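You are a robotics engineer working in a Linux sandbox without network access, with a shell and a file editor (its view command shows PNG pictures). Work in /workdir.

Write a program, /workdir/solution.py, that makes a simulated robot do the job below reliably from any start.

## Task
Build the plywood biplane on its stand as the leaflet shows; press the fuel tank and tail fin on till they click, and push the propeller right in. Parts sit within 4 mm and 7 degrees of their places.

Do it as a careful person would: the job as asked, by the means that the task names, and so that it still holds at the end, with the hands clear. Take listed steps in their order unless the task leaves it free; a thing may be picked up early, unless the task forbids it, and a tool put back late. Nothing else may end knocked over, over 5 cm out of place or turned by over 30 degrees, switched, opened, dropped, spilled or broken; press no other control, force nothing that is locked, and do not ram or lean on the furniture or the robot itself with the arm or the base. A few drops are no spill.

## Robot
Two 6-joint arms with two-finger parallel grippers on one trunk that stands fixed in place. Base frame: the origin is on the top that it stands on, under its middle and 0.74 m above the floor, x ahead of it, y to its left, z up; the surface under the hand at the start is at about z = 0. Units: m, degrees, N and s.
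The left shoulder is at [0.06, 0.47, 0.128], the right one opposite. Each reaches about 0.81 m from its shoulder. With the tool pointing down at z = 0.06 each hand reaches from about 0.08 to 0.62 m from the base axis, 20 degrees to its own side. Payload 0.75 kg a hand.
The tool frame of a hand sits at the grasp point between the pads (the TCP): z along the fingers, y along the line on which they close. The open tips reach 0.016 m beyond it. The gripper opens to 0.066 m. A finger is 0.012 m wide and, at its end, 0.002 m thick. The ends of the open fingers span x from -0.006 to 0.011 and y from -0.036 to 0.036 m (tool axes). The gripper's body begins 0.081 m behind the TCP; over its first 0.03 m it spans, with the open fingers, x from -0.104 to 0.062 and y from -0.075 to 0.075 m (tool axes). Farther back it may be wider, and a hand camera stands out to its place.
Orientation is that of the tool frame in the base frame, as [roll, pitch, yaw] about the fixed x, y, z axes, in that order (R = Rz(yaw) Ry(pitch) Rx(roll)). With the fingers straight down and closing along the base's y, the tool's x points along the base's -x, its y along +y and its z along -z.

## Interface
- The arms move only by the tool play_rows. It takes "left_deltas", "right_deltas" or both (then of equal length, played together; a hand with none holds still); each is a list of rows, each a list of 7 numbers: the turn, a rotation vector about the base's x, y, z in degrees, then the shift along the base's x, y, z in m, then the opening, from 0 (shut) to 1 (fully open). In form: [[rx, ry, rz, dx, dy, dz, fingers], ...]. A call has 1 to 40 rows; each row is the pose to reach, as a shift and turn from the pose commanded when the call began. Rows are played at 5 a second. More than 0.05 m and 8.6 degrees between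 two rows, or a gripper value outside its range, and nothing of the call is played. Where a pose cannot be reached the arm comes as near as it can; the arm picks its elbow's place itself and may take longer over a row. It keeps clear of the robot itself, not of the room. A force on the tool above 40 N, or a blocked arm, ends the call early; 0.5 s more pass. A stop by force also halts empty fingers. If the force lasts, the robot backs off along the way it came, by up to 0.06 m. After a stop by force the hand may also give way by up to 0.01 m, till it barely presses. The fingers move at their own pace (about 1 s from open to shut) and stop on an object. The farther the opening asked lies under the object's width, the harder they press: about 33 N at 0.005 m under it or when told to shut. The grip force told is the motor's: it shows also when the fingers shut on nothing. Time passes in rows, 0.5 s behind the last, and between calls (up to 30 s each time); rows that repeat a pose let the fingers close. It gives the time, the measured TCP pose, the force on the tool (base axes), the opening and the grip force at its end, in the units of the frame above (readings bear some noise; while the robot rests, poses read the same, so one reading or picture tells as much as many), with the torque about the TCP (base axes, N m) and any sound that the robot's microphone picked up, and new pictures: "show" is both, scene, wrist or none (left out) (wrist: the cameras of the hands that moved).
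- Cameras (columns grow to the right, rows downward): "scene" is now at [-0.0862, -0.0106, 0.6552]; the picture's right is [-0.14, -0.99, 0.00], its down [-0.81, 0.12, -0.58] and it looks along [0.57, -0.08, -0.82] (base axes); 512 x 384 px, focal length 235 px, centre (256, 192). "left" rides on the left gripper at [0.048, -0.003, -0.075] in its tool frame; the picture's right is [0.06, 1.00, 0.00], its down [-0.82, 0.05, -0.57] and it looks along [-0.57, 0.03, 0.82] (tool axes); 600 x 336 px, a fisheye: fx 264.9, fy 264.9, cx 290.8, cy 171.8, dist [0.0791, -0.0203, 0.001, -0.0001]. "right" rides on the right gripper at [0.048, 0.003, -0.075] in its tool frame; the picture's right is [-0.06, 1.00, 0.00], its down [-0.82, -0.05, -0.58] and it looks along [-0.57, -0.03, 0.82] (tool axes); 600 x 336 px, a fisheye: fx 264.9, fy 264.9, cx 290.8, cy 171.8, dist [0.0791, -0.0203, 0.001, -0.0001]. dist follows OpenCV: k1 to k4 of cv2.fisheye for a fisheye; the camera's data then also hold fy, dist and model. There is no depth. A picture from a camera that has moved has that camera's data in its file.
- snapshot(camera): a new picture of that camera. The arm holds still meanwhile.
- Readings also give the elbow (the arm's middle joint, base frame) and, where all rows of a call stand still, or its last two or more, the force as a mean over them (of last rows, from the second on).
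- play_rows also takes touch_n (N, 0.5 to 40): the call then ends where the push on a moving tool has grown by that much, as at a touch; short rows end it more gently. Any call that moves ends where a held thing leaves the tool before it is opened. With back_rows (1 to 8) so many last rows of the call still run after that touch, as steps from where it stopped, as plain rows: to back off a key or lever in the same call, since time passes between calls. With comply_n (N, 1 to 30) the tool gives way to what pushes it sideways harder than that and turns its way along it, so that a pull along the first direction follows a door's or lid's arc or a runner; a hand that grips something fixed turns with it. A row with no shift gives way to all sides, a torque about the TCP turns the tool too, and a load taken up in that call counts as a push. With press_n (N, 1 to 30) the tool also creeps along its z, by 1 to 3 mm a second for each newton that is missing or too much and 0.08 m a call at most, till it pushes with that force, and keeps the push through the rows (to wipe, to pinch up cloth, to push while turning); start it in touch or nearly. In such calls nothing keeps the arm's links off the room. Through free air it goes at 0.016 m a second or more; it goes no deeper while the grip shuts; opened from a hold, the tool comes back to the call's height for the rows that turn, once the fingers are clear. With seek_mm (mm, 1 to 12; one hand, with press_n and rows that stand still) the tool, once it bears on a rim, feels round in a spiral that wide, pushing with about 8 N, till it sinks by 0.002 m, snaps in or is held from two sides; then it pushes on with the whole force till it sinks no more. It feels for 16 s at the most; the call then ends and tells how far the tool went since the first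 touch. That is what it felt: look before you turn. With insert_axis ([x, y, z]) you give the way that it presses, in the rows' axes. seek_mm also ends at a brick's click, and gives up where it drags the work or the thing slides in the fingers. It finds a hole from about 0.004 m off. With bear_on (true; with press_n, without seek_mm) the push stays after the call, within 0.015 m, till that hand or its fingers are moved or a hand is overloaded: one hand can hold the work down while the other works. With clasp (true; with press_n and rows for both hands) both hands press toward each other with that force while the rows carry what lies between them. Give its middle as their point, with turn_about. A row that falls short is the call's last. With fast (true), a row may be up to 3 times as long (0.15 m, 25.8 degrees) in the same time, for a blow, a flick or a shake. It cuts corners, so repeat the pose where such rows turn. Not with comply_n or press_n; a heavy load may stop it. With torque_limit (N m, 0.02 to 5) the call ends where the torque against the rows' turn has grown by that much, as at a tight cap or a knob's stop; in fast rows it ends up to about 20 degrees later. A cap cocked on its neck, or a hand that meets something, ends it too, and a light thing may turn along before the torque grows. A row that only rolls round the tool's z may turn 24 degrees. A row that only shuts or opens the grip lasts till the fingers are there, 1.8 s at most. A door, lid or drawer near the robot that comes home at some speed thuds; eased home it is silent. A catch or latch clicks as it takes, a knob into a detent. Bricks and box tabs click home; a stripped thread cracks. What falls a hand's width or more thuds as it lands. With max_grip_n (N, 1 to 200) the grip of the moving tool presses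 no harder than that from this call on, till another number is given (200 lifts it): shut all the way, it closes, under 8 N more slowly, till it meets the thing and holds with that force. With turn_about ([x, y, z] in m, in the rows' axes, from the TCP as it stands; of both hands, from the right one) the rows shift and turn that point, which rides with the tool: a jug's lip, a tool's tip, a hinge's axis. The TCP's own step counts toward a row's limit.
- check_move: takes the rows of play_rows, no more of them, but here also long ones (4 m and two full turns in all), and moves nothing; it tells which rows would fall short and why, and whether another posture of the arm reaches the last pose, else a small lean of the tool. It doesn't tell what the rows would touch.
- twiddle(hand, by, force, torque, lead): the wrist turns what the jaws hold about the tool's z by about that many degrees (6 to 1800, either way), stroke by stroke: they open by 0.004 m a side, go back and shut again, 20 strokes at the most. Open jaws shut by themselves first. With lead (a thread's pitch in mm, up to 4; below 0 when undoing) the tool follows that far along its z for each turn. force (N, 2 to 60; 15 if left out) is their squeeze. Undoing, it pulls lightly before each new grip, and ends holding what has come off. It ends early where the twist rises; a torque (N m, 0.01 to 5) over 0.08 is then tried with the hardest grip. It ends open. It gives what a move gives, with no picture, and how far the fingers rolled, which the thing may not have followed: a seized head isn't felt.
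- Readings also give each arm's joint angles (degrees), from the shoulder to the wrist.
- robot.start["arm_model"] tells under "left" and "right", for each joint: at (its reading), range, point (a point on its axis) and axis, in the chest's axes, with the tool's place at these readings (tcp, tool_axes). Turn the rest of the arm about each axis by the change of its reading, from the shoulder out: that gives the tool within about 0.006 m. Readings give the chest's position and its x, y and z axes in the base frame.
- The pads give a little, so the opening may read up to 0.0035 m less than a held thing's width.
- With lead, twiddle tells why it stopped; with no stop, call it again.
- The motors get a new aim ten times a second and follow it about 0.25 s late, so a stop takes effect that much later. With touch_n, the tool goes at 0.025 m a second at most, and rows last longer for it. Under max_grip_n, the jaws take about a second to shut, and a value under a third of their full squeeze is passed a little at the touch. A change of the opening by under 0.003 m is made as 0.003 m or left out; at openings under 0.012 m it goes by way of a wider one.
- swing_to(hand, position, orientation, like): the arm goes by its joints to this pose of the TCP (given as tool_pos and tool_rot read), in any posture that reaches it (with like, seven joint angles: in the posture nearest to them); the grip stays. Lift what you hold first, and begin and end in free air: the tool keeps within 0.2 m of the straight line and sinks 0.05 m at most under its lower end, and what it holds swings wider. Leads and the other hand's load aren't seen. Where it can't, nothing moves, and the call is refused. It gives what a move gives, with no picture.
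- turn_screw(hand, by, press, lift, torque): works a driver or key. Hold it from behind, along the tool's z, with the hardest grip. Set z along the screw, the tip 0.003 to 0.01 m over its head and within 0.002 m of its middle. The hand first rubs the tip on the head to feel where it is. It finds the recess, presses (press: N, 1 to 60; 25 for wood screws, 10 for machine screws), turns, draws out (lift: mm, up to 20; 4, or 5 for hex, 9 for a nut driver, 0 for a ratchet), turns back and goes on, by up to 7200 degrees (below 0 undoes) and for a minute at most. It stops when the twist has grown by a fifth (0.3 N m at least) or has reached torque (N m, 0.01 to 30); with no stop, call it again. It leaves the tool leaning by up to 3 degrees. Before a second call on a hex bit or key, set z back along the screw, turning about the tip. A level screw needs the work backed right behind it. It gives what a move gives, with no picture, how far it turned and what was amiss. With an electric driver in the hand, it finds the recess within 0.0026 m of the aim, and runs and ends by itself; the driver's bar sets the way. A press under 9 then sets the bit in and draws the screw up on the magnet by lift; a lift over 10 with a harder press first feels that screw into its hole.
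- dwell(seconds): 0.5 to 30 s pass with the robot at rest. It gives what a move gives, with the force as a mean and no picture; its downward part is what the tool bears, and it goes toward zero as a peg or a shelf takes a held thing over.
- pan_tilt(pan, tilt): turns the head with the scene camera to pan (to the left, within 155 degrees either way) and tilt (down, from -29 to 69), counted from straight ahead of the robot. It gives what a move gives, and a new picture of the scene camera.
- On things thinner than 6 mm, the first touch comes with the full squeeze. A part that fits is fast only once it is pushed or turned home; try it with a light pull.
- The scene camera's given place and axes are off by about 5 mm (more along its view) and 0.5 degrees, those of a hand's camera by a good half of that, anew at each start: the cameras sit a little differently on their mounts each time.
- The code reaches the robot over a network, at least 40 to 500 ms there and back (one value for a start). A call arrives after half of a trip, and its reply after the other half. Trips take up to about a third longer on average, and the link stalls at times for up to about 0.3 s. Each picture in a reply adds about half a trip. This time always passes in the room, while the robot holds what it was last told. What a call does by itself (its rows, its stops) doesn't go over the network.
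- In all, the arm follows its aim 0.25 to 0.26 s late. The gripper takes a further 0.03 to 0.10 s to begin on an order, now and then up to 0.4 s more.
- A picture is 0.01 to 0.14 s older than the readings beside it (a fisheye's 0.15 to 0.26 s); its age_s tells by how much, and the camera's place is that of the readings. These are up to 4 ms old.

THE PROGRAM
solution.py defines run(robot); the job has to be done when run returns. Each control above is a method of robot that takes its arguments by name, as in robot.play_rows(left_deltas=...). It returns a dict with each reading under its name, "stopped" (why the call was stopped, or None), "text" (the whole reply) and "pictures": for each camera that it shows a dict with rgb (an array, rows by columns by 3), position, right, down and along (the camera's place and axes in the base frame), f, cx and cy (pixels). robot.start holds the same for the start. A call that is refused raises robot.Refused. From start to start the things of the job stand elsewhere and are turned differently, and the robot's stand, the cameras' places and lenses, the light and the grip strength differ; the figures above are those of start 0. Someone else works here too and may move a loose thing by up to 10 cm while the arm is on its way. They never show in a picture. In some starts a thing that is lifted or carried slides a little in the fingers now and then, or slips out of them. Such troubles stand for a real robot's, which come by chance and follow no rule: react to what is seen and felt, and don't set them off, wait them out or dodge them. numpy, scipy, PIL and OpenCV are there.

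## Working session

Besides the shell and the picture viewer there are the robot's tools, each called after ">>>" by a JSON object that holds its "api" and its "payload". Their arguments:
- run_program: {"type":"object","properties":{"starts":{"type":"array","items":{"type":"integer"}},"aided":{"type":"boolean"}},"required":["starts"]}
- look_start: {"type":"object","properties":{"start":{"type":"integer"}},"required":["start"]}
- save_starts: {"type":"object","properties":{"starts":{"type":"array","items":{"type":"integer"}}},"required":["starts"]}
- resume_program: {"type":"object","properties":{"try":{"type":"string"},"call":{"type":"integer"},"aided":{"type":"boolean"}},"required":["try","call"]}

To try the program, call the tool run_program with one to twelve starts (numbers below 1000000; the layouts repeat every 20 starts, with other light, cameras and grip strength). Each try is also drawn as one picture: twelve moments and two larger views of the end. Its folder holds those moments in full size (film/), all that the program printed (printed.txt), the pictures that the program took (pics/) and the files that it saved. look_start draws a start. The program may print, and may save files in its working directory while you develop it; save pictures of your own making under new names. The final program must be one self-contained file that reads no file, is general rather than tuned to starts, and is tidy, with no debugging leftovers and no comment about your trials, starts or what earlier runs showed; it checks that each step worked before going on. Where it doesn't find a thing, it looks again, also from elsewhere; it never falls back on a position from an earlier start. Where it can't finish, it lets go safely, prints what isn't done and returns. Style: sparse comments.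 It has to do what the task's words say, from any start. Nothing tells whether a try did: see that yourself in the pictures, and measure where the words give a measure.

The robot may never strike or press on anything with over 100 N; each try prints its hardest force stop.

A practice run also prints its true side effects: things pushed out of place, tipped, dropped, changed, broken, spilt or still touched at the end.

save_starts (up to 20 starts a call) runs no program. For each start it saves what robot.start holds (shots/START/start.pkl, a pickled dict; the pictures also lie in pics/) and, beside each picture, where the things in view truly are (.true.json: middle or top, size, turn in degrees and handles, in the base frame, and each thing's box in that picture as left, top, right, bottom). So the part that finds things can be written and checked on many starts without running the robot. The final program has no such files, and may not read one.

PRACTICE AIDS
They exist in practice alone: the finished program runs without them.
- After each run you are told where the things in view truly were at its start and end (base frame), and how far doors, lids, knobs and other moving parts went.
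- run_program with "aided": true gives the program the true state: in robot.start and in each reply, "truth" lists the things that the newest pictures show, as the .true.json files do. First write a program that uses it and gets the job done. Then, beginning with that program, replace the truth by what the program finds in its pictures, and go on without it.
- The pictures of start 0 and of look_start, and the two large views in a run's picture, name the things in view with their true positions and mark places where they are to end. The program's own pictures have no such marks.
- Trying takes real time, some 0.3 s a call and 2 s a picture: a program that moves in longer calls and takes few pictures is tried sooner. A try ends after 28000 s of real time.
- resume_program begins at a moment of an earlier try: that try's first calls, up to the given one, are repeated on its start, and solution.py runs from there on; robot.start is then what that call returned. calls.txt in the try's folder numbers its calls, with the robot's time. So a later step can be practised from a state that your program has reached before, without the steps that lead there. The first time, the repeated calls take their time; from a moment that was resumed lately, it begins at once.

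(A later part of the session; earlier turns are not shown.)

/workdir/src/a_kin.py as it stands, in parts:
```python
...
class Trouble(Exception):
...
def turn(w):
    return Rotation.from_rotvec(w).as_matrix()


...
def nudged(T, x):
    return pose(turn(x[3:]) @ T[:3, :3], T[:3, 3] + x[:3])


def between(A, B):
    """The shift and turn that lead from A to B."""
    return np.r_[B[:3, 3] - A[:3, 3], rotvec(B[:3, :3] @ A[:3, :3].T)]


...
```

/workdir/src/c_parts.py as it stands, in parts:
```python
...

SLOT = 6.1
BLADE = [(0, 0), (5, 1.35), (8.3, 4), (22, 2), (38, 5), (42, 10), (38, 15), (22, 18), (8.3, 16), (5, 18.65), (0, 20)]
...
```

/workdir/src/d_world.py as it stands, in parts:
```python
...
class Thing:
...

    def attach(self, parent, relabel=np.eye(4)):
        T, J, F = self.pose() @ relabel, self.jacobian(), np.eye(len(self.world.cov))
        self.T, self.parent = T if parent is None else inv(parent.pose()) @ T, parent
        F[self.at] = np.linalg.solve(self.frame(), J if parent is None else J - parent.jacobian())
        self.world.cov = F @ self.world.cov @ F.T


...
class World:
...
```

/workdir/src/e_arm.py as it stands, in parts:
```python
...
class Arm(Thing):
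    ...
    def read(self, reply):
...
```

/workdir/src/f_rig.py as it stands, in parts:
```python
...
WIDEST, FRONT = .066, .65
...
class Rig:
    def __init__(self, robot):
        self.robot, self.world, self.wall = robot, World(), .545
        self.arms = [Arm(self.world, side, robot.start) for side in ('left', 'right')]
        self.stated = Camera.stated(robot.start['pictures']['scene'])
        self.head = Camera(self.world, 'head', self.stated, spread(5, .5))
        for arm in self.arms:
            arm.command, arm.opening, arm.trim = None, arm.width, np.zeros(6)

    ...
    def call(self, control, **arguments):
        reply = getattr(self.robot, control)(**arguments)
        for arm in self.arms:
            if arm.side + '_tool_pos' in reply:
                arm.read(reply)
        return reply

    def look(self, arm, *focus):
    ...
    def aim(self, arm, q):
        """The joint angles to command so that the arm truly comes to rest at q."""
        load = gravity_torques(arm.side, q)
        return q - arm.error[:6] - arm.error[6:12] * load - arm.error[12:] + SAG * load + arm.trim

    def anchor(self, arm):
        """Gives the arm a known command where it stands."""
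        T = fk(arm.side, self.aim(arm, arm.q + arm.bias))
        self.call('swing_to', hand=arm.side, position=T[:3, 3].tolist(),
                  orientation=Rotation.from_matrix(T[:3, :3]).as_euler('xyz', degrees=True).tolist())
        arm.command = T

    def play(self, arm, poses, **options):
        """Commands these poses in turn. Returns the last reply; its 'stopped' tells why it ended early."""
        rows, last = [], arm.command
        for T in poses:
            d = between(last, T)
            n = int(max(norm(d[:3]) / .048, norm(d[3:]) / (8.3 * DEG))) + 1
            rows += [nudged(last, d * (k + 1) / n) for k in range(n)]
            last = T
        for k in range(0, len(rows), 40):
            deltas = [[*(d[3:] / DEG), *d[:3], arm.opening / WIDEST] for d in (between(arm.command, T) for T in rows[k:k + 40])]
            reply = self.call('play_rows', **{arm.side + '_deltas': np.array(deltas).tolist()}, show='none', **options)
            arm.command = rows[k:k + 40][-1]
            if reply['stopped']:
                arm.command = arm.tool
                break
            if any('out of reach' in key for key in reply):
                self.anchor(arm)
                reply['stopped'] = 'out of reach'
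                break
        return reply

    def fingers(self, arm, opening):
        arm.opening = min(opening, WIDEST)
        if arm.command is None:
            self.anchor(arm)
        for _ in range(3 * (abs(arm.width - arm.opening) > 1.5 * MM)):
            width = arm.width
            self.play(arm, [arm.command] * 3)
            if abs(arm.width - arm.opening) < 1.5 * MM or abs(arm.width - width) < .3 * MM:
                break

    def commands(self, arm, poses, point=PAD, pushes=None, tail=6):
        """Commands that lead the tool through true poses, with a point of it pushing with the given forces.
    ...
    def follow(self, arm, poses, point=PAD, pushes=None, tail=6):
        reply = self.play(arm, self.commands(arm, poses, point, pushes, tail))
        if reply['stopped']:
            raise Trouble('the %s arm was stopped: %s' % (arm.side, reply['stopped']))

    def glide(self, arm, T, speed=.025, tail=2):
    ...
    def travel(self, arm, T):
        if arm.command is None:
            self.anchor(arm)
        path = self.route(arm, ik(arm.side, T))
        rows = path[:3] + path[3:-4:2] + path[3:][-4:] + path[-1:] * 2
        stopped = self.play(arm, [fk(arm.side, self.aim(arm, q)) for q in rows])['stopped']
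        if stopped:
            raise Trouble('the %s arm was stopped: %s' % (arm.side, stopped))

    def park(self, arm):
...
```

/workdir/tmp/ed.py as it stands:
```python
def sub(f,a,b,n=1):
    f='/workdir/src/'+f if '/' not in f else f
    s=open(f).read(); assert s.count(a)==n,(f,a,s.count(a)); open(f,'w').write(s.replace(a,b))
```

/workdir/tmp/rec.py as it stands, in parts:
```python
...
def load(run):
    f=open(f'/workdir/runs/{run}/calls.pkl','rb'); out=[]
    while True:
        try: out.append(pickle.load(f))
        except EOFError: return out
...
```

```bash
cd /workdir; cat tmp/lg.sh tmp/v.py tmp/fake.py tmp/rec.py; ls runs; ls runs/020_start0 | head -30
```

```text
# compact log view: lg.sh RUNPREFIX [from call] [to call]
for r in /workdir/runs/$1*; do echo "== $r"; awk -v a=${2:-0} -v b=${3:-99999} '($1+0>=a && $1+0<=b) || $1+0==0 && NR>8' $r/log.txt | grep -v -E '  look|saved|False' | grep -v -E 'stage \[.* (14|4)\. ' | sed -E 's/ +/ /g; s/\[ /[/g; s/ \]/]/g; s/^([0-9]+) 0 /\1 /; s/read \[[^]]*\] //' | cut -c1-150; done
# tile overlays: v.py RUN n n n ... [cCOLS] [sSCALE]
import sys,cv2,numpy as np,glob; sys.path.insert(0,'/workdir/tmp')
from dev import tile
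run=glob.glob('/workdir/runs/'+sys.argv[1]+'*')[0] if not sys.argv[1].startswith('/') else sys.argv[1]; A=sys.argv[2:]
o={a[0]:a[1:] for a in A if not a[0].isdigit()}; sc=float(o.get('s',.7)); ims=[cv2.imread(f'{run}/ov/{a}.jpg') for a in A if a[0].isdigit()]
if 'z' in o: x,y,w,h=map(int,o['z'].split(',')); ims=[i[y:y+h,x:x+w] for i in ims]
tile([cv2.resize(i,None,fx=sc,fy=sc,interpolation=cv2.INTER_AREA if sc<1 else cv2.INTER_CUBIC) for i in ims],int(o.get('c',2)),'/workdir/tmp/o.png')
# contact-free stand-in for logic tests: python3 tmp/fake.py START [START..]
import sys,os; sys.path[:0]=['/workdir/src','/workdir/tmp','/workdir']
from dev import *
from h_find import *
def lying(t,n):
    if t['tilt']<5: return tpose(t)
    sh=SHAPES[n]; best=None; box=np.array(list(itertools.product(*zip(sh.lo,sh.hi))))
    for ax in (Y,-Y,X,-X)[:2 if n=='fin' else 4]:
        R=rz(t['yaw']*DEG)@turn(ax*t['tilt']*DEG); e=abs(np.ptp(box@R[2])-np.ptp(t['foot_top_z']))
        if best is None or e<best[0]: best=e,R
    T=pose(best[1],t['centre']-best[1]@sh.mid); T[2,3]-=apply(T,sh.corners)[:,2].min(); return T
class Fake:
    class Refused(Exception): pass
    def __init__(s,st):
        s.start=S=start(st); s.t=0; s.things=[[NAMES.get(t['name'],t['name']),lying(t,NAMES.get(t['name'],t['name']))] for t in truth(st)]
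        s.T={h:pose(Rotation.from_euler('xyz',S[h+'_tool_rot'],degrees=True).as_matrix(),S[h+'_tool_pos']) for h in('left','right')}
        s.cmd=dict(s.T); s.w={h:.066 for h in s.T}; s.held={h:None for h in s.T}; s.mount={h:inv(s.T[h])@Camera.stated(S['pictures'][h]) for h in s.T}
        s.head=Camera.stated(S['pictures']['scene']); s.rays={}; s.hook=None
        s.start=dict(S,pictures={c:s.picture(c) for c in('left','right','scene')})
    def picture(s,c):
        d=dict(s.start['pictures'][c]); V=s.head if c=='scene' else s.T[c]@s.mount[c]; h,w=d['rgb'].shape[:2]
        if c not in s.rays: s.rays[c]=Picture(d,Camera(World(),'c',pose(),np.eye(6))).rays(np.stack(np.meshgrid(np.arange(w*1.),np.arange(h*1.)),-1)).reshape(-1,3)
        B=[(SHAPES[n],T) for n,T in s.things]+[b for k in s.T for b in hand(s.T[k],s.w[k])[:2+(k!=c)]]
        _,_,_,m,n=cast(B,V[:3,3],s.rays[c]@V[:3,:3].T)
        rgb=np.array([c[0] for c in COLOURS.values()])[m]*(.62+.38*np.maximum(n[:,2:],0)+.1*n[:,:1]+.06*n[:,1:2])
        d.update(rgb=(cv2.GaussianBlur(rgb.reshape(h,w,3),(0,0),.7)+np.random.normal(size=(h,w,3))*2).clip(0,255).astype(np.uint8),position=V[:3,3],right=V[:3,0],down=V[:3,1],along=V[:3,2]); return d
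    def reply(s,**k):
        r=dict(t=s.t,stopped=None,text='',**k)
        for h,T in s.T.items(): r.update({h+'_tool_pos':T[:3,3],h+'_tool_rot':Rotation.from_matrix(T[:3,:3]).as_euler('xyz',degrees=True),h+'_width':s.w[h],h+'_contact_force':np.zeros(3)})
        return r
    def snapshot(s,camera): return dict(pictures={camera:s.picture(camera)},text='')
    def pan_tilt(s,pan,tilt): s.head=pose(rz(pan*DEG)@ry(tilt*DEG)@np.array([[0,0,1],[-1,0,0],[0,-1,0]]),s.head[:3,3]); return s.reply(pictures={'scene':s.picture('scene')})
    def goto(s,h,T):
        s.cmd[h]=T; q=ik(h,T); s.T[h]=fk(h,q-SAG*gravity_torques(h,q))
        if s.held[h]: s.held[h][0][1]=s.T[h]@s.held[h][1]
    def swing_to(s,hand,position,orientation): s.goto(hand,pose(Rotation.from_euler('xyz',orientation,degrees=True).as_matrix(),position)); return s.reply()
    def dwell(s,seconds): return s.reply()
    def play_rows(s,show=None,left_deltas=None,right_deltas=None,**k):
        for h,R in(('left',left_deltas),('right',right_deltas)):
            if R is None: continue
            R=np.array(R); assert len(R)<=40 and 0<=R[:,6].min() and R[:,6].max()<=1; r=R[-1]; s.t+=len(R)/5+.6
            s.goto(h,nudged(s.cmd[h],np.r_[r[3:6],r[:3]*DEG])); w=r[6]*.066
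            if s.held[h] and w>s.w[h]:
                t=s.held[h][0]; s.held[h]=None
                if t[0] in PARTS and not any(x and x[0] is t for x in s.held.values()):
                    St=[T for n,T in s.things if n=='stand'][0]
                    for G in (St@(PARTS[t[0]].place*np.where(np.arange(16).reshape(4,4)==3,sg,1))@a for sg in(1,-1) for a in PARTS[t[0]].alike):
                        if norm(between(G,t[1])*[1,1,1,.1,.1,.1])<.012: t[1]=G
            if not s.held[h]:
                for t in s.things if w<s.w[h] else():
                    y=np.linspace(-s.w[h]/2,s.w[h]/2,200); p=apply(inv(t[1])@s.T[h],PAD+y[:,None]*Y); y=y[np.min([c.distance(p) for c in SHAPES[t[0]].pieces],0)<MM]
                    if len(y) and np.ptp(y)-2*MM>w: w=np.ptp(y)-3*MM; s.held[h]=t,shifted(inv(s.T[h])@t[1],-Y*(y[0]+y[-1])/2); s.goto(h,s.cmd[h]); break
                s.w[h]=w
        if s.hook: s.hook(s)
        return s.reply()
if __name__=='__main__':
    st=int(sys.argv[1]); d='/tmp/f%d'%st; os.system('rm -rf '+d); os.makedirs(d); os.chdir(d)
    import solution; solution.run(Fake(st))
import pickle, time, atexit
class Rec:
    """Records all calls and replies (dev only)."""
    def __init__(s,robot): s.r=robot; s.start=robot.start; s.Refused=robot.Refused; s.f=open('calls.pkl','wb'); pickle.dump(('start',{},robot.start),s.f); s.n=0; s.last=robot.start; s.truth=robot.start.get('truth')
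    def __getattr__(s,k):
        def f(**kw):
            r=getattr(s.r,k)(**kw); s.n+=1; s.last=r; pickle.dump((k,kw,r),s.f); s.f.flush()
            if r.get('truth'): s.truth=r['truth']
            return r
        return f
def load(run):
    f=open(f'/workdir/runs/{run}/calls.pkl','rb'); out=[]
    while True:
        try: out.append(pickle.load(f))
        except EOFError: return out
def extra(r): return ' | '.join(l for l in r['text'].split('\n') if not l.startswith(('left_','right_','chest','head','t:','left joints','right joints')))
class End(BaseException): pass
class Replay:
    """Gives the recorded replies again, whatever is asked."""
    class Refused(Exception): pass
    def __init__(s,run): s.C=load(run); s.start=s.C[0][2]; s.n=0
    def __getattr__(s,k):
        def f(**kw):
            s.n+=1
            if s.n>=len(s.C) or s.C[s.n][0]!=k: raise End('call %d %s'%(s.n,k))
            return s.C[s.n][2]
        return f
002_start1
003_start0
004_start0
005_start0
005_start7
006_start0
007_start0
008_start0
009_start0
010_start0
011_start0
011_start100
011_start20
011_start40
011_start60
011_start80
012_start60
013_start60
014_start60
015_start60
016_start0
016_start7
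017_start7
018_start7
019_start0
019_start7
020_start0
020_start7
021_start7
calls.pkl
calls.txt
film
film.png
log.txt
ov
pics
printed.txt
solution.py
state_0.pkl
state_1.pkl
state_2.pkl
state_3.pkl
state_4.pkl
state_5.pkl
state_6.pkl
```

```bash
cd /workdir; grep -n "" runs/020_start7/log.txt | sed -n '/saved 3/,$p' | grep -v "  look" | cut -c1-220 | head -80
```

```text
94:129 0 saved 3 call 129
96:132 0  plan strut 0.0 [('right', 6, [0.0, 0.0, 32.0], [0.0, 0.0, -1.0])]
99:141 316  took strut w 5.4 [-0.   1.4  0.4  0.1  0.3  0.4]
101:143 0  plan strut 0.0 [('right', 6, [-0.0, 1.0, 32.0], [-0.0, 0.0, -1.0])]
103:145 0    stage [ 2.6  2.6 14.   1.   0.   0.   0. ] read [ 2.2  1.4 24. ] seen [ 2.7  1.6 24. ] rot [ 0.1  0.7 -0.2] S [285.4  15.9]
105:147 0    stage [ 2.6  2.6 14.   1.   0.   0.   0. ] read [ 3.3  3.5 15.3] seen [ 3.3  3.9 15.1] rot [0.4 0.4 0. ] S [285.4  15.9]
107:149 0    stage [2.6 2.6 4.  1.  0.  0.  0. ] read [2.9 3.4 5.6] seen [2.9 3.3 5.5] rot [0.2 0.1 0. ] S [285.4  15.9]
109:152 0    stage [-0.6 -0.6 -1.   1.  -0.2 -0.2 -2. ] read [-0.2 -1.8 -4.7] seen [ 0.1  0.3 -4. ] rot [-0.8 -0.1  0.4] S [284.6  14.5]
111:154 0    stage [ 0.   0.1 -4.5  0.  -0.1 -0.1 -2. ] read [ 0.5 -0.8 -4.5] seen [ 0.1 -0.2 -4.7] rot [0.1 0.3 0.8] S [284.8  14.7]
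113:156 0    stage [ 0.   0.  -6.   0.  -0.  -0.  -2.5] read [-0.3 -0.7 -9.5] seen [ -0.3  -0.7 -10.2] rot [-0.2  0.2 -0. ] S [285.   14.4]
115:160 0 DONE strut [ 0.1 -1.2 -4.6 -1.4  0.4 -1.2]
116:160 0 saved 4 call 160
118:163 0  plan strut 0.4 [('right', 36, [0.0, 0.0, 52.0], [0.0, 0.0, -1.0])]
121:171 376  took strut w 34.9 [ 0.6  0.  -0.4 -0.1  0.   0.1]
123:173 0  plan strut 0.4 [('right', 36, [1.0, -0.0, 52.0], [-0.0, -0.0, -1.0])]
125:175 0    stage [ 2.6  2.6 14.   1.   0.   0.   0. ] read [-0.1  3.7 14.7] seen [-0.3  2.2 14.3] rot [-0.4 -0.2  0.7] S [285.4  16. ]
127:177 0    stage [ 2.6  2.6 14.   1.   0.   0.   0. ] read [ 1.8  3.8 10.9] seen [ 1.7  3.5 10.6] rot [ 0.1  0.2 -0. ] S [285.3  16.1]
129:179 0    stage [2.6 2.6 4.  1.  0.  0.  0. ] read [1.5 3.6 6.7] seen [1.4 3.6 6.8] rot [0.2 0.1 0. ] S [285.3  16.1]
131:182 0    stage [-0.6 -0.6 -1.   1.  -0.2 -0.2 -2. ] read [-1.7 -1.4 -6.5] seen [-1.5 -1.6 -7.1] rot [-0.4  0.1 -0. ] S [285.4  16.1]
133:184 0    stage [-0.8 -0.8 -7.6  0.  -0.1 -0.1 -2. ] read [-0.9 -2.  -7.8] seen [-1.1 -2.7 -8. ] rot [-0.1  0.   0.2] S [285.4  16.3]
135:188 0 DONE strut [-0.2 -0.2 -1.2  0.2  0.8 -0.3]
136:188 0 saved 5 call 188
138:192 0  plan upper wing 0.3 [('left', 48, [0.0, 0.0, 3.0], [0.0, 0.0, -1.0])]
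141:201 442  took upper wing w 46.8 [-0.1 -0.  -1.9 -0.  -0.1 -0.1]
143:203 0  plan upper wing 0.2 [('left', 48, [0.0, -0.0, 0.0], [0.0, 0.0, -1.0])]
145:205 0    stage [-2.6  2.6 14.   1.   0.   0.   0. ] read [-1.2  3.7 26.5] seen [-1.5  3.9 26.7] rot [-0.5  0.2  0. ] S [285.3  16.3]
147:207 0    stage [-2.6  2.6 14.   1.   0.   0.   0. ] read [-5.2  1.5 14.6] seen [-5.3  1.4 14.5] rot [-0.1  0.3 -0.1] S [285.3  16.3]
149:209 0    stage [-2.6  2.6  4.   1.   0.   0.   0. ] read [-3.9  2.7  7.6] seen [-4.1  2.8  7.5] rot [-0.1  0.2 -0. ] S [285.4  16.3]
151:211 0    stage [-2.6  2.6  4.   1.   0.   0.   0. ] read [-3.5  3.5  4.1] seen [-3.7  3.5  4.3] rot [0.1 0.1 0. ] S [285.4  16.3]
153:214 0    stage [ 0.6 -0.6 -1.   1.   0.2 -0.2 -2. ] read [-0.9 -0.6 -0.7] seen [-2.6  2.5 -1. ] rot [-1.3 -0.8 -0. ] S [285.4  15.7]
155:216 0    stage [ 2.6 -2.6 -1.   1.   0.2 -0.2 -2. ] read [ 1.7 -3.6 -3.5] seen [ 0.3 -0.6 -4.8] rot [-1.5 -0.8 -0.1] S [285.1  15.4]
157:218 0    stage [ 0.1 -0.3 -5.3  0.   0.1 -0.1 -2. ] read [ 1.6 -1.9 -8.1] seen [-0.2 -0.6 -9.6] rot [-0.8 -0.7 -0.2] S [285.3  15.5]
159:220 0    stage [  0.    0.  -18.    0.   -0.   -0.   -2.5] read [ -0.1  -0.3 -14.1] seen [ -0.6  -0.2 -14.9] rot [-0.3 -0.8  0. ] S [285.6  15.6]
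161:222 0    stage [  0.   0. -18.   0.  -0.  -0.  -4.] read [  0.9  -0.4 -14.6] seen [ -0.1  -0.2 -15.3] rot [-0.8 -1.6  0.1] S [285.6  15.6]
163:224 0    stage [  0.   0. -18.   0.  -0.  -0.  -6.] read [  0.7  -1.1 -14.5] seen [  0.1  -0.2 -15.3] rot [-0.4 -3.3 -0.1] S [285.9  15.5]
165:227 0    stage [-2.6 -2.6 14.   1.   0.   0.   0. ] read [-6.  -0.8  4.1] seen [-6.7 -1.   3.5] rot [ 0.6  0.  -0.2] S [285.8  15.6]
167:229 0    stage [-2.6 -2.6  4.   1.   0.   0.   0. ] read [-3.1 -3.4 -1.6] seen [-3.1 -3.3 -1.7] rot [-0.1  0.3 -0.1] S [285.8  15.6]
169:232 0    stage [ 0.6  0.6 -1.   1.   0.2  0.2 -2. ] read [ 1.   3.3 -0.8] seen [ 1.   3.3 -0.8] rot [-0.1  1.   0.2] S [285.4  15.7]
171:235 0    stage [ 2.6  2.6 14.   1.   0.   0.   0. ] read [-12.7  15.3   3.3] seen [-13.1  15.1   4.3] rot [ 0.8 -0.9 -0.1] S [285.4  15.7]
173:237 0    stage [2.6 2.6 4.  1.  0.  0.  0. ] read [-10.4  13.6  -1.2] seen [-10.3  13.6  -1.3] rot [ 0.  -2.2 -0.1] S [285.4  15.7]
175:239 0    stage [2.6 2.6 4.  1.  0.  0.  0. ] read [-14.3  13.8  -1.7] seen [-14.2  13.9  -2. ] rot [-1.3 -2.7 -0.3] S [285.3  15.6]
177:241 0    stage [2.6 2.6 4.  1.  0.  0.  0. ] read [-20.2  17.5  -4.6] seen [-19.6  17.3  -3.1] rot [  0.2 -11.   -0.4] S [285.3  15.6]
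178:242 529   !! play_rows left hand out of reach, approached as far as the arm can: row 2 (row 2: joint 5 at its end (1 is at the shoulder); short by 0.009 m and 6.0 degrees)
179:243 530 Traceback (most recent call last):
180:  File "solution.py", line 8, in run
181:    save(job,k); job.fit(t); say('DONE',t.name,err(job,t))
182:                 ~~~~~~~^^^
183:  File "/workdir/src/i_job.py", line 176, in fit
184:    self.seat(arm, thing)
185:    ~~~~~~~~~^^^^^^^^^^^^
186:  File "/workdir/src/i_job.py", line 166, in seat
187:    if fitting.enter() and fitting.slide() < 2:
188:       ~~~~~~~~~~~~~^^
189:  File "/workdir/src/i_job.py", line 49, in enter
190:    self.go(np.r_[self.stage[:2], -.5], 1, -2 * Z)
191:    ~~~~~~~^^^^^^^^^^^^^^^^^^^^^^^^^^^^^^^^^^^^^^^
192:  File "/workdir/src/i_job.py", line 26, in go
193:    self.rig.follow(self.arm, [self.tool(s) for s in stages], apply(self.thing.T, self.tip), pushes, tail)
194:    ~~~~~~~~~~~~~~~^^^^^^^^^^^^^^^^^^^^^^^^^^^^^^^^^^^^^^^^^^^^^^^^^^^^^^^^^^^^^^^^^^^^^^^^^^^^^^^^^^^^^^^
195:  File "/workdir/src/f_rig.py", line 125, in follow
196:    raise Trouble('the %s arm was stopped: %s' % (arm.side, reply['stopped']))
197:a_kin.Trouble: the left arm was stopped: out of reach
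198:
199:243 530 cpu 21.302964693 2.3955226940000043
```

View /workdir/runs/020_start0/film.png

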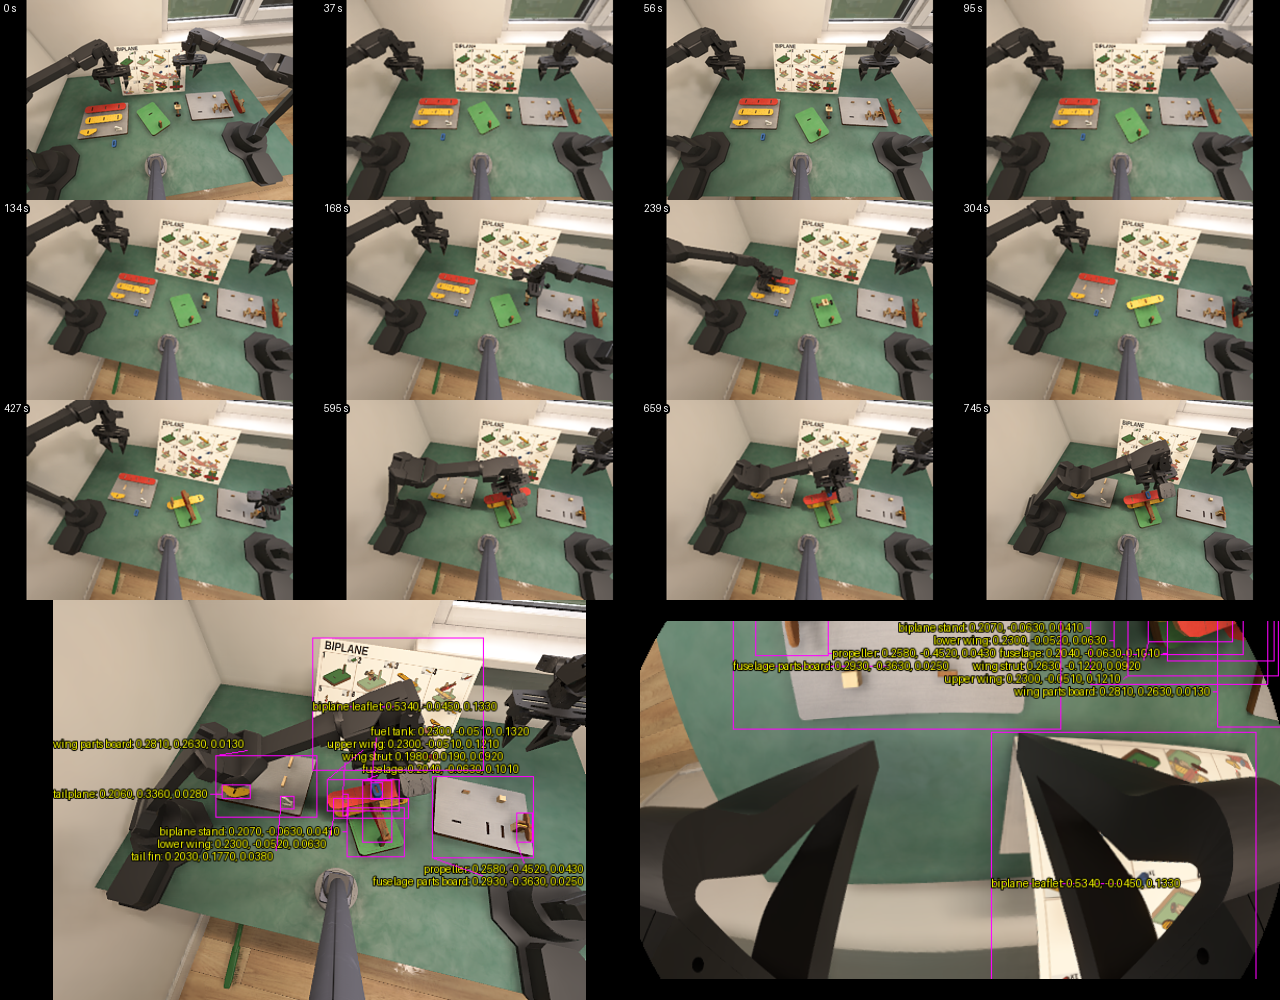

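```bash
cd /workdir; bash tmp/lg.sh 020_start0 150 400; cat solution.py; sed -n 1,40p tmp/dev.py
```

```text
== /workdir/runs/020_start0
150 stage [-2.6 -2.6 -1. 1. -0.2 -0.2 -2.] seen [-3.6 -2.9 -2.7] rot [0.7 -0.1 0.1] S [203. -61.7]
152 stage [-1.8 -1.4 -3.2 0. -0.1 -0.1 -2.] seen [-2. -0.4 -9.] rot [0.9 0.7 -0.7] S [202.4 -62.2]
154 stage [0. 0. -13. 0. -0. -0. -2.5] seen [-0.5 -0.4 -12.5] rot [0.2 0.1 0.2] S [203.1 -62.]
158 DONE fuselage [-0.5 -0.6 0.3 0. 0.1 0.9]
161 plan strut 0.0 [('right', 6, [0.0, 0.0, 32.0], [0.0, 0.0, -1.0])]
169 374 took strut w 5.6 [-0. -0.2 0.3 -0.1 0. 0.1]
171 plan strut 0.0 [('right', 6, [-0.0, -0.0, 32.0], [-0.0, -0.0, -1.0])]
180 stage [-0.6 0.6 -1. 1. -0.2 0.2 -2.] seen [0.2 -0.8 -3.7] rot [0.5 -0.9 -0.8] S [202.3 -63.2]
182 stage [0.1 -0.4 -4.2 0. -0.1 0.1 -2.] seen [-0.3 0.1 -5.8] rot [0. 0.4 -0.1] S [202.6 -61.9]
186 DONE strut [-0.4 0.9 -0.4 0. -0.2 1.2]
189 plan strut 0.4 [('right', 36, [0.0, 0.0, 52.0], [0.0, 0.0, -1.0])]
198 432 took strut w 35.0 [0.2 0. -0.5 -0.2 -0.1 0.1]
200 plan strut 0.3 [('right', 36, [-0.0, -0.0, 51.0], [-0.0, -0.0, -1.0])]
211 stage [0.6 0.6 -1. 1. 0.2 0.2 -2.] seen [-0.4 -0.2 -3.1] rot [0.1 0.2 1.3] S [202.7 -61.5]
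213 stage [1.8 1.6 -1. 1. 0.2 0.2 -2.] seen [-0.3 -0.1 -2.8] rot [0.7 0.1 1.1] S [201.9 -61.6]
215 stage [2.9 2.5 -1. 1. 0.2 0.2 -2.] seen [-0.4 -0. -2.7] rot [0.6 0.8 1.2] S [201. -61.7]
219 stage [-0.1 1.9 -3.8 0. 0.1 0.1 -2.] seen [-0.6 0.2 -5.3] rot [0.6 1.5 0.3] S [199.7 -61.7]
223 DONE strut [0.4 4.4 0.1 -0.2 0.4 -2.5]
227 plan upper wing 0.3 [('left', 48, [0.0, 0.0, 3.0], [0.3, 0.0, -1.0])]
236 502 took upper wing w 46.7 [-1.1 -0. 0.1 0.2 -0. -0.1]
238 plan upper wing 0.1 [('left', 48, [-1.0, -0.0, 2.0], [0.3, 0.0, -1.0])]
249 stage [-0.6 0.6 -1. 1. -0.2 0.2 -2.] seen [0.1 0.3 -1.1] rot [0.1 0.4 -0.1] S [204.1 -62.2]
251 stage [-1.5 1.1 -1. 1. -0.2 0.2 -2.] seen [-0.1 0.5 -5.9] rot [0.2 -2. 0.5] S [202.1 -62.5]
253 stage [-0. 0.3 -6.4 0. -0.1 0.1 -2.] seen [0.4 0.1 -9.3] rot [0.2 -1. -0.1] S [202.9 -62.3]
255 stage [0. 0. -18. 0. -0. -0. -2.5] seen [0.3 0.2 -18.1] rot [0.1 -0. -0.2] S [203.2 -61.8]
259 DONE upper wing [1.1 -0.1 0.4 -0.8 0.1 -0.5]
262 plan tank 1.6 [('left', 20, [0.0, 0.0, 8.0], [0.0, 0.0, -1.0])]
271 567 took tank w 18.9 [0. -0.7 -0.1 -0.1 0.2 0.1]
273 plan tank 1.3 [('left', 20, [-0.0, -1.0, 9.0], [-0.0, 0.0, -1.0])]
284 stage [-0.6 -0.6 -1. 1. -0.2 -0.2 -2.] seen [2.4 1.4 -0.1] rot [-1.6 -0.4 -0.3] S [204.3 -62.]
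286 stage [-2.6 -2.6 -1. 1. -0.2 -0.2 -2.] seen [-1.7 -1.2 -2.8] rot [0.2 -0.6 0.2] S [204.3 -61.5]
288 stage [-2.6 -2.6 -1. 1. -0.2 -0.2 -2.] seen [0.1 -0.9 -3.3] rot [-0.6 -0.7 0.1] S [204.8 -61.2]
290 stage [0. -0.4 -3.8 0. -0.1 -0.1 -2.] seen [0.5 -0.8 -6.8] rot [0.4 -1.4 0.2] S [204.2 -61.6]
292 stage [0. 0. -12. 0. -0. -0. -2.5] seen [0.1 -0.8 -9.3] rot [0.1 0.2 0.3] S [204.4 -61.8]
294 stage [0. 0. -12. 0. -0. -0. -4.] seen [0.3 -0.9 -9.2] rot [0.5 -0.4 0.] S [203.8 -61.7]
296 stage [0. 0. -12. 0. -0. -0. -6.] seen [0.2 -0.9 -9.3] rot [0.7 0.3 0.1] S [203.4 -62.]
306 stage [-0.6 0.6 -1. 1. -0.2 0.2 -2.] seen [0.8 -0.2 -0.8] rot [-0.1 -0.1 0.3] S [202.6 -62.1]
308 stage [-2.2 1.6 -1. 1. -0.2 0.2 -2.] seen [0.4 -0.2 -3.] rot [-0.3 -0.8 0.3] S [202. -62.1]
310 stage [-3.4 2.6 -1. 1. -0.2 0.2 -2.] seen [-0.1 -0.1 -3.2] rot [-0.1 0.1 0.6] S [202.1 -62.8]
312 stage [-0.1 -0.1 -3.7 0. -0.1 0.1 -2.] seen [0.3 -0.2 -3.] rot [-0.1 -0.3 0.3] S [202.4 -61.8]
314 stage [0. 0. -12. 0. -0. -0. -2.5] seen [0. -0.1 -9.9] rot [-0. 0.6 0.3] S [203.2 -61.5]
316 stage [0. 0. -12. 0. -0. -0. -4.] seen [0.1 -0.2 -9.8] rot [-0.1 -0.2 -0.2] S [203.3 -61.5]
318 stage [0. 0. -12. 0. -0. -0. -6.] seen [0. -0.1 -9.9] rot [0.2 0.5 0.] S [203.2 -61.6]
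326 stage [-0.6 -0.6 -1. 1. -0.2 -0.2 -2.] seen [1.4 2.2 -0.4] rot [-0.8 -0.2 -1.1] S [204.1 -62.]
328 stage [-2.6 -2.6 -1. 1. -0.2 -0.2 -2.] seen [-0.3 -0.8 -3.1] rot [-0.6 0.2 0.] S [204.8 -62.]
330 stage [-3.1 -2.6 -1. 1. -0.2 -0.2 -2.] seen [-0.2 -0.8 -3.2] rot [0. -0.3 0.1] S [205. -61.9]
332 stage [-3.7 -2.6 -1. 1. -0.2 -0.2 -2.] seen [-0.5 -1.2 -2.6] rot [-1.1 0.2 -0.1] S [205.3 -61.9]
334 stage [-0.2 -0.6 -3.1 0. -0.1 -0.1 -2.] seen [-0.1 -0.7 -5.2] rot [0.4 -0.7 -0.3] S [204.9 -62.3]
336 stage [0. 0. -12. 0. -0. -0. -2.5] seen [0. -0.6 -9.3] rot [0.6 -0. 0.2] S [204.7 -62.3]
338 stage [0. 0. -12. 0. -0. -0. -4.] seen [0.3 -0.4 -9.5] rot [0.4 -0.6 0.] S [203.9 -62.]
340 stage [0. 0. -12. 0. -0. -0. -6.] seen [0.2 -0.5 -9.7] rot [0.6 -0.3 0.] S [203.3 -62.1]
350 stage [-0.6 0.6 -1. 1. -0.2 0.2 -2.] seen [1.6 -0.6 -0.9] rot [-0.2 -0.6 0.] S [202.6 -62.1]
352 stage [-2.6 2. -1. 1. -0.2 0.2 -2.] seen [0. 0.1 -2.2] rot [-0.4 -0.3 0.] S [202.6 -62.5]
354 stage [-3.4 2.7 -1. 1. -0.2 0.2 -2.] seen [-0. -0.1 -3.3] rot [-0.1 0.5 -0.1] S [202.4 -63.2]
356 stage [-0. -0. -3.8 0. -0.1 0.1 -2.] seen [0.5 -0.1 -1.9] rot [-0.3 -0.3 0.1] S [202.8 -62.2]
358 stage [0. 0. -12. 0. -0. -0. -2.5] seen [0.2 0. -9.9] rot [-0.1 -0.3 -0.] S [203.4 -62.2]
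360 stage [0. 0. -12. 0. -0. -0. -4.] seen [0.1 0. -10.] rot [-0.2 0.4 -0.1] S [203.5 -62.1]
362 stage [0. 0. -12. 0. -0. -0. -6.] seen [0.1 -0. -10.1] rot [0.2 0.3 0.1] S [203.6 -62.1]
366 DONE tank [-0.2 -0.5 2.2 0.8 0.6 -2.2]
366 cpu 33.873773475 4.444269578999995
import sys; sys.path[:0]=['/workdir/tmp']
from devjob import *
def run(robot):
    job,f=resumed(robot,'020_start7',5,224); rig=job.rig; a=f.arm; b=rig.other(a); t=f.thing; P=job.parts; S=job.stand; rng=np.random.default_rng(0)
    yaw=np.degrees(np.arctan2(*S.pose()[1::-1,0]))
    say(side_view(rig,b,apply(S.pose(),np.array([0,-.026,.095])),[yaw+k+d for k in(90,-90) for d in(-30,-15,0,15,30)]))
    def see(tag):
        job.watch(a,t,True)
        for p in P[:5]: p.loosen(spread(.3,np.array([.5,1.5,.7])))
        for p in P[3:5]: p.loosen(spread(2,.5))
        rig.look(b,S,*P[:6]); say('SEE',tag,*['%s %s'%(p.name[:2],err(job,p)[[0,2,4,5]]) for p in P[:6]])
    def mv(rows,tail=0):
        G=job.goal(t); rig.follow(a,[G@pose(turn(np.array(r[3:6])*DEG),np.array(r[:3])*MM)@inv(t.T) for r in rows],apply(t.T,np.zeros(3)),[-Z*r[6] for r in rows],tail)
        return round((inv(job.goal(t))@t.pose())[2,3]*1e3,1)
    see('stuck')
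    for trial in range(20):
        mv(np.linspace([0,0,5,0,0,0,0],[0,0,11,0,0,0,0],5),4); kind=trial%4
        if trial<2: see('up')
        out=[mv(np.linspace([0,0,10,0,0,0,0],[0,0,3,0,0,0,2.5],8),4)]
        for k in range(4):
            if out[-1]<1.5: break
            u=np.arange(24)
            if kind==0: x=rng.normal()*.8; mv([[x,0,9,0,0,0,0]]*4); out.append(mv(np.linspace([x,0,8,0,0,0,0],[x,0,3,0,0,0,3],4),3))
            if kind==1: out.append(mv([[1.5*np.sin(i*.55)*(i<20),0,2,0,0,3.5*np.sin(i*1.3)*(i<20),2] for i in u],2))
            if kind==2: out.append(mv([[0,0,2,0,4*np.sin(i*.63)*(i<20),0,2] for i in u],2))
            if kind==3: out.append(mv([[0,0,2,0,0,0,(5+4*k)*min(1,i/5)] for i in u[:10]],2)); mv([[0,0,2,0,0,0,2]]*2,2)
        say('TRIAL',kind,out); see('end')
import sys, pickle, json, time; sys.path.insert(0,'/workdir/src')
from e_arm import *
np.set_printoptions(precision=2,suppress=True,linewidth=170)
NAMES={'biplane stand':'stand','wing parts board':'wing board','fuselage parts board':'fuselage board','wing strut':'strut','tail fin':'fin','fuel tank':'tank','biplane leaflet':'leaflet'}
def tpose(t): return pose(rz(np.radians(t['yaw'])),[*t['centre'][:2],t['foot_top_z'][0]])
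def truth(st): return json.load(open(f'/workdir/shots/{st}/pics/000_scene.true.json'))['things']
def start(st): return pickle.load(open(f'/workdir/shots/{st}/start.pkl','rb'))
def draw(pic,world,sc=2,things=None,crop=None):
    im=cv2.resize((255*(pic.image[...,::-1]/255.)**.8).astype(np.uint8),None,fx=sc,fy=sc,interpolation=cv2.INTER_CUBIC)
    for t in things or world.things:
        own=t.marks(pic.camera) if hasattr(t,'marks') else t.bodies()
        if not own: continue
        e=Outline(pic,pic.camera.pose(),own,world.bodies(t),np.zeros(3),2.5)
        for u in np.round((e.uv+.5)*sc-.5).astype(int): im[u[1]:u[1]+1+(sc>1.5),u[0]:u[0]+1+(sc>1.5)]=(255,0,255) if t.seen else (255,255,0)
    if crop: im=im[int(crop[1]*sc):int(crop[3]*sc),int(crop[0]*sc):int(crop[2]*sc)]
    return im[::-1,::-1].copy() if pic.lens is not None else im
def tile(ims,cols,out):
    H=max(i.shape[0] for i in ims);W=max(i.shape[1] for i in ims)
    ims=[cv2.copyMakeBorder(i,0,H-i.shape[0],0,W-i.shape[1],0) for i in ims]
    while len(ims)%cols: ims.append(ims[0]*0)
    cv2.imwrite(out,np.vstack([np.hstack(ims[j:j+cols]) for j in range(0,len(ims),cols)]))
```

```bash
cd /workdir; python3 - <<'E'
import json
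t=json.load(open('shots/7/pics/000_scene.true.json'))
print([k for k in t]); 
for x in t['things']:
    if x['name'] in('wing strut','upper wing','tail fin'): print(x)
E
tail -30 runs/020_start7/printed.txt | cut -c1-250; grep -E "^(1[2-9][0-9]) " runs/020_start7/calls.txt | head -3; grep -E "SEE|TRIAL" runs/021_start7/log.txt | cut -c1-260 | head -12
```

```text
['time_s', 'things']
{'name': 'wing strut', 'centre': [0.303, -0.261, 0.036], 'size': [0.006, 0.036, 0.064], 'yaw': -93.0, 'tilt': 0, 'foot_top_z': [0.004, 0.068], 'box': [347, 214, 355, 229]}
{'name': 'wing strut', 'centre': [0.3, -0.299, 0.036], 'size': [0.006, 0.036, 0.064], 'yaw': -93.0, 'tilt': 0, 'foot_top_z': [0.004, 0.068], 'box': [358, 216, 367, 232]}
{'name': 'upper wing', 'centre': [0.406, 0.369, 0.028], 'size': [0.24, 0.048, 0.006], 'yaw': -85.0, 'tilt': 0, 'foot_top_z': [0.025, 0.031], 'box': [159, 175, 217, 187]}
{'name': 'tail fin', 'centre': [0.155, 0.189, 0.006], 'size': [0.016, 0.031, 0.043], 'yaw': 44.0, 'tilt': 99, 'foot_top_z': [-0.005, 0.018], 'box': [211, 240, 221, 255]}
, tail)
    ~~~~~~~~~~~~~~~^^^^^^^^^^^^^^^^^^^^^^^^^^^^^^^^^^^^^^^^^^^^^^^^^^^^^^^^^^^^^^^^^^^^^^^^^^^^^^^^^^^^^^^
  File "/workdir/src/f_rig.py", line 125, in follow
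    raise Trouble('the %s arm was stopped: %s' % (arm.side, reply['stopped']))
a_kin.Trouble: the left arm was stopped: out of reach

120 274.8 s play_rows
121 275.0 s snapshot
122 278.8 s play_rows
227 0 SEE stuck un [ 0.6  0.1  1.1 -0. ] lo [ 1.   0.2  2.5 -0.7] fu [ 3.2  2.6  3.7 -0.2] st [ 4.1 -4.   3.7  0. ] st [3.4 2.5 4.2 0.2] up [ 4.7  3.1  0.4 -0.4]
230 0 SEE up un [ 0.8  0.2  1.1 -0. ] lo [ 1.1  0.4  1.4 -0.1] fu [ 2.3  1.9  2.2 -0.1] st [ 3.9 -2.1  3.1 -0.2] st [2.  0.9 1.6 0.1] up [ 4.1 13.2  3.3  0.7]
239 521 TRIAL 0 [np.float64(8.4), np.float64(8.2), np.float64(8.4), np.float64(10.5), np.float64(10.1)]
241 0 SEE end un [ 0.7 -0.   0.2  0.2] lo [ 0.6 -0.   0.8 -0.4] fu [2.  2.2 2.6 0.1] st [ 3.8 -1.8  3.  -0. ] st [ 0.2  0.1 -0.   0.9] up [ 3.3  5.6  0.5 -0.6]
244 0 SEE up un [ 0.5 -0.1  0.1  0.3] lo [ 0.5  0.   0.4 -0.2] fu [1.7 1.9 2.5 0.3] st [ 2.7 -1.   1.8 -0.7] st [ 0.1 -0.1  0.1  1.1] up [ 3.4 14.4  2.   0.3]
249 553 TRIAL 1 [np.float64(5.4), np.float64(5.2), np.float64(5.0), np.float64(5.2), np.float64(5.1)]
251 0 SEE end un [ 0.7 -0.1  0.8  0. ] lo [ 0.9  0.   1.2 -0.6] fu [ 2.   2.4  1.8 -0.2] st [ 3.9 -2.4  2.6 -1.2] st [1.8 1.  2.7 0.4] up [2.9 5.5 1.2 0.2]
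257 584 TRIAL 2 [np.float64(5.7), np.float64(4.6), np.float64(1.9), np.float64(1.9), np.float64(0.4)]
259 0 SEE end un [ 0.3 -0.1  0.2 -0.1] lo [ 0.1  0.   0.6 -0.2] fu [ 1.6  3.7  2.5 -0.1] st [ 4.  -1.1  4.8 -0.9] st [-0.1  0.3  0.6  0.9] up [2.6 7.2 4.6 0.4]
267 605 TRIAL 3 [np.float64(15.6), np.float64(13.1), np.float64(12.7), np.float64(-3.1)]
```

```bash
cd /workdir; cat tmp/ed.py; cat tmp/smoke.py; python3 - <<'E'
import sys; sys.path.insert(0,'tmp')
from ed import sub
sub('f_rig.py','''    def play(self, arm, poses, **options):
        """Commands these poses in turn. Returns the last reply; its 'stopped' tells why it ended early."""
        rows, last = [], arm.command
        for T in poses:
            d = between(last, T)
            n = int(max(norm(d[:3]) / .048, norm(d[3:]) / (8.3 * DEG))) + 1
            rows += [nudged(last, d * (k + 1) / n) for k in range(n)]
            last = T
        for k in range(0, len(rows), 40):
            deltas = [[*(d[3:] / DEG), *d[:3], arm.opening / WIDEST] for d in (between(arm.command, T) for T in rows[k:k + 40])]
            reply = self.call('play_rows', **{arm.side + '_deltas': np.array(deltas).tolist()}, show='none', **options)
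            arm.command = rows[k:k + 40][-1]
            if reply['stopped']:
                arm.command = arm.tool
                break
            if any('out of reach' in key for key in reply):
                self.anchor(arm)
                reply['stopped'] = 'out of reach'
                break
        return reply
''','''    def play(self, moves):
        """Commands each arm's list of poses in turn."""
        rows, last = [], [arm.command for arm in moves]
        for poses in zip(*moves.values()):
            steps = [between(A, B) for A, B in zip(last, poses)]
            n = int(max(max(norm(d[:3]) / .048, norm(d[3:]) / (8.3 * DEG)) for d in steps)) + 1
            rows += [[nudged(A, d * (k + 1) / n) for A, d in zip(last, steps)] for k in range(n)]
            last = poses
        for k in range(0, len(rows), 40):
            deltas = {}
            for arm, poses in zip(moves, zip(*rows[k:k + 40])):
                steps = np.array([between(arm.command, T) for T in poses])
                deltas[arm.side + '_deltas'] = np.c_[steps[:, 3:] / DEG, steps[:, :3], [arm.opening / WIDEST] * len(poses)].tolist()
                arm.command = poses[-1]
            reply = self.call('play_rows', **deltas, show='none')
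            if reply['stopped'] or any('out of reach' in key for key in reply):
                for arm in moves:
                    arm.command = arm.tool if reply['stopped'] else None
                raise Trouble('a move ended early: %s' % (reply['stopped'] or 'out of reach'))
''')
sub('f_rig.py','''        rows, last = [], [arm.command for arm in moves]''','''        rows, last = [], [self.anchor(arm) for arm in moves]''')
sub('f_rig.py','''        """Gives the arm a known command where it stands."""
        T = fk(arm.side, self.aim(arm, arm.q + arm.bias))
        self.call('swing_to', hand=arm.side, position=T[:3, 3].tolist(),
                  orientation=Rotation.from_matrix(T[:3, :3]).as_euler('xyz', degrees=True).tolist())
        arm.command = T
''','''        """The arm's command; if that isn't known, it gets one where it stands."""
        if arm.command is None:
            T = fk(arm.side, self.aim(arm, arm.q + arm.bias))
            self.call('swing_to', hand=arm.side, position=T[:3, 3].tolist(),
                      orientation=Rotation.from_matrix(T[:3, :3]).as_euler('xyz', degrees=True).tolist())
            arm.command = T
        return arm.command
''')
sub('f_rig.py','''        if arm.command is None:
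            self.anchor(arm)
        for _ in range(3 *''','''        for _ in range(3 *''')
sub('f_rig.py','self.play(arm, [arm.command] * 3)','self.play({arm: [self.anchor(arm)] * 3})')
sub('f_rig.py','''        reply = self.play(arm, self.commands(arm, poses, point, pushes, tail))
        if reply['stopped']:
            raise Trouble('the %s arm was stopped: %s' % (arm.side, reply['stopped']))
''','''        self.play({arm: self.commands(arm, poses, point, pushes, tail)})
''')
sub('f_rig.py','''        if arm.command is None:
            self.anchor(arm)
        path = self.route''','''        path = self.route''')
sub('f_rig.py','''        stopped = self.play(arm, [fk(arm.side, self.aim(arm, q)) for q in rows])['stopped']
        if stopped:
            raise Trouble('the %s arm was stopped: %s' % (arm.side, stopped))
''','''        self.play({arm: [fk(arm.side, self.aim(arm, q)) for q in rows]})
''')
sub('f_rig.py','''                arm.read(reply)
        return reply''','''                arm.read(reply)
        self.clicks += 'click' in reply['text'].lower()
        return reply''')
sub('f_rig.py',"self.robot, self.world, self.wall = robot, World(), .545","self.robot, self.world, self.wall, self.clicks = robot, World(), .545, 0")
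sub('d_world.py','''    def attach(self''','''    def relax(self, T, cov, keep):
        """Forgets part of what is known of how it lies within its play round T."""
        self.T, P = nudged(T, keep * between(T, self.T)), self.world.cov
        P[self.at] *= keep
        P[:, self.at] *= keep
        P[self.at, self.at] += (1 - keep ** 2) * cov

    def attach(self''')
sub('c_parts.py','SLOT = 6.1','SLOT = 6.3')
E
grep -n "text" runs/020_start0/calls.txt | head -2; python3 - <<'E'
import sys; sys.path[:0]=['/workdir/tmp']
from rec import *
C=load('020_start0'); print(C[362-1][2]['text']); print(C[362][2]['text'])
E
```

```text
def sub(f,a,b,n=1):
    f='/workdir/src/'+f if '/' not in f else f
    s=open(f).read(); assert s.count(a)==n,(f,a,s.count(a)); open(f,'w').write(s.replace(a,b))
# replays a run's replies to catch plain errors: python3 tmp/smoke.py RUN
import sys,os; sys.path[:0]=['/workdir/tmp','/workdir']; os.makedirs('/tmp/sm',exist_ok=True); os.chdir('/tmp/sm')
import solution
from rec import *
if len(sys.argv)>1:
    try: solution.run(Replay(sys.argv[1]))
    except End as e: print('end',e)
t: 738.2
left_tool_pos: [0.2245, -0.0568, 0.1454]
left_tool_rot: [177.8, -1.5, 20.4]
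left_contact_force: [3.7, -9.5, 12.4]
left_torque: [0.2, 0.05, -0.02]
left_width: 0.0189
left_finger_force: 33.2
left_joint angles: [73.3, 42.6, 0.0, 40.5, -1.7, 94.9, -86.5]
left_elbow: [0.1311, 0.2341, 0.3089]
right_tool_pos: [0.3437, -0.3213, 0.24]
right_tool_rot: [179.8, 1.0, -175.4]
right_contact_force: [0.3, 0.2, -0.1]
right_torque: [0.0, -0.01, -0.02]
right_width: 0.0478
right_finger_force: 0.1
right_joint angles: [27.8, -8.1, 0.0, 96.9, -0.2, 90.2, 23.1]
right_elbow: [0.0749, -0.4618, 0.4331]
left joints allow a turn about the tool's z of: [80.0, -260.0]
chest position: [-0.0002, 0.0002, 0.128]
chest axes: [[1.0, 0.0, 0.0001], [0.0, 1.0, 0.0], [-0.0001, 0.0, 1.0]]
head pan, tilt: [11.9, 61.9]
taken
```

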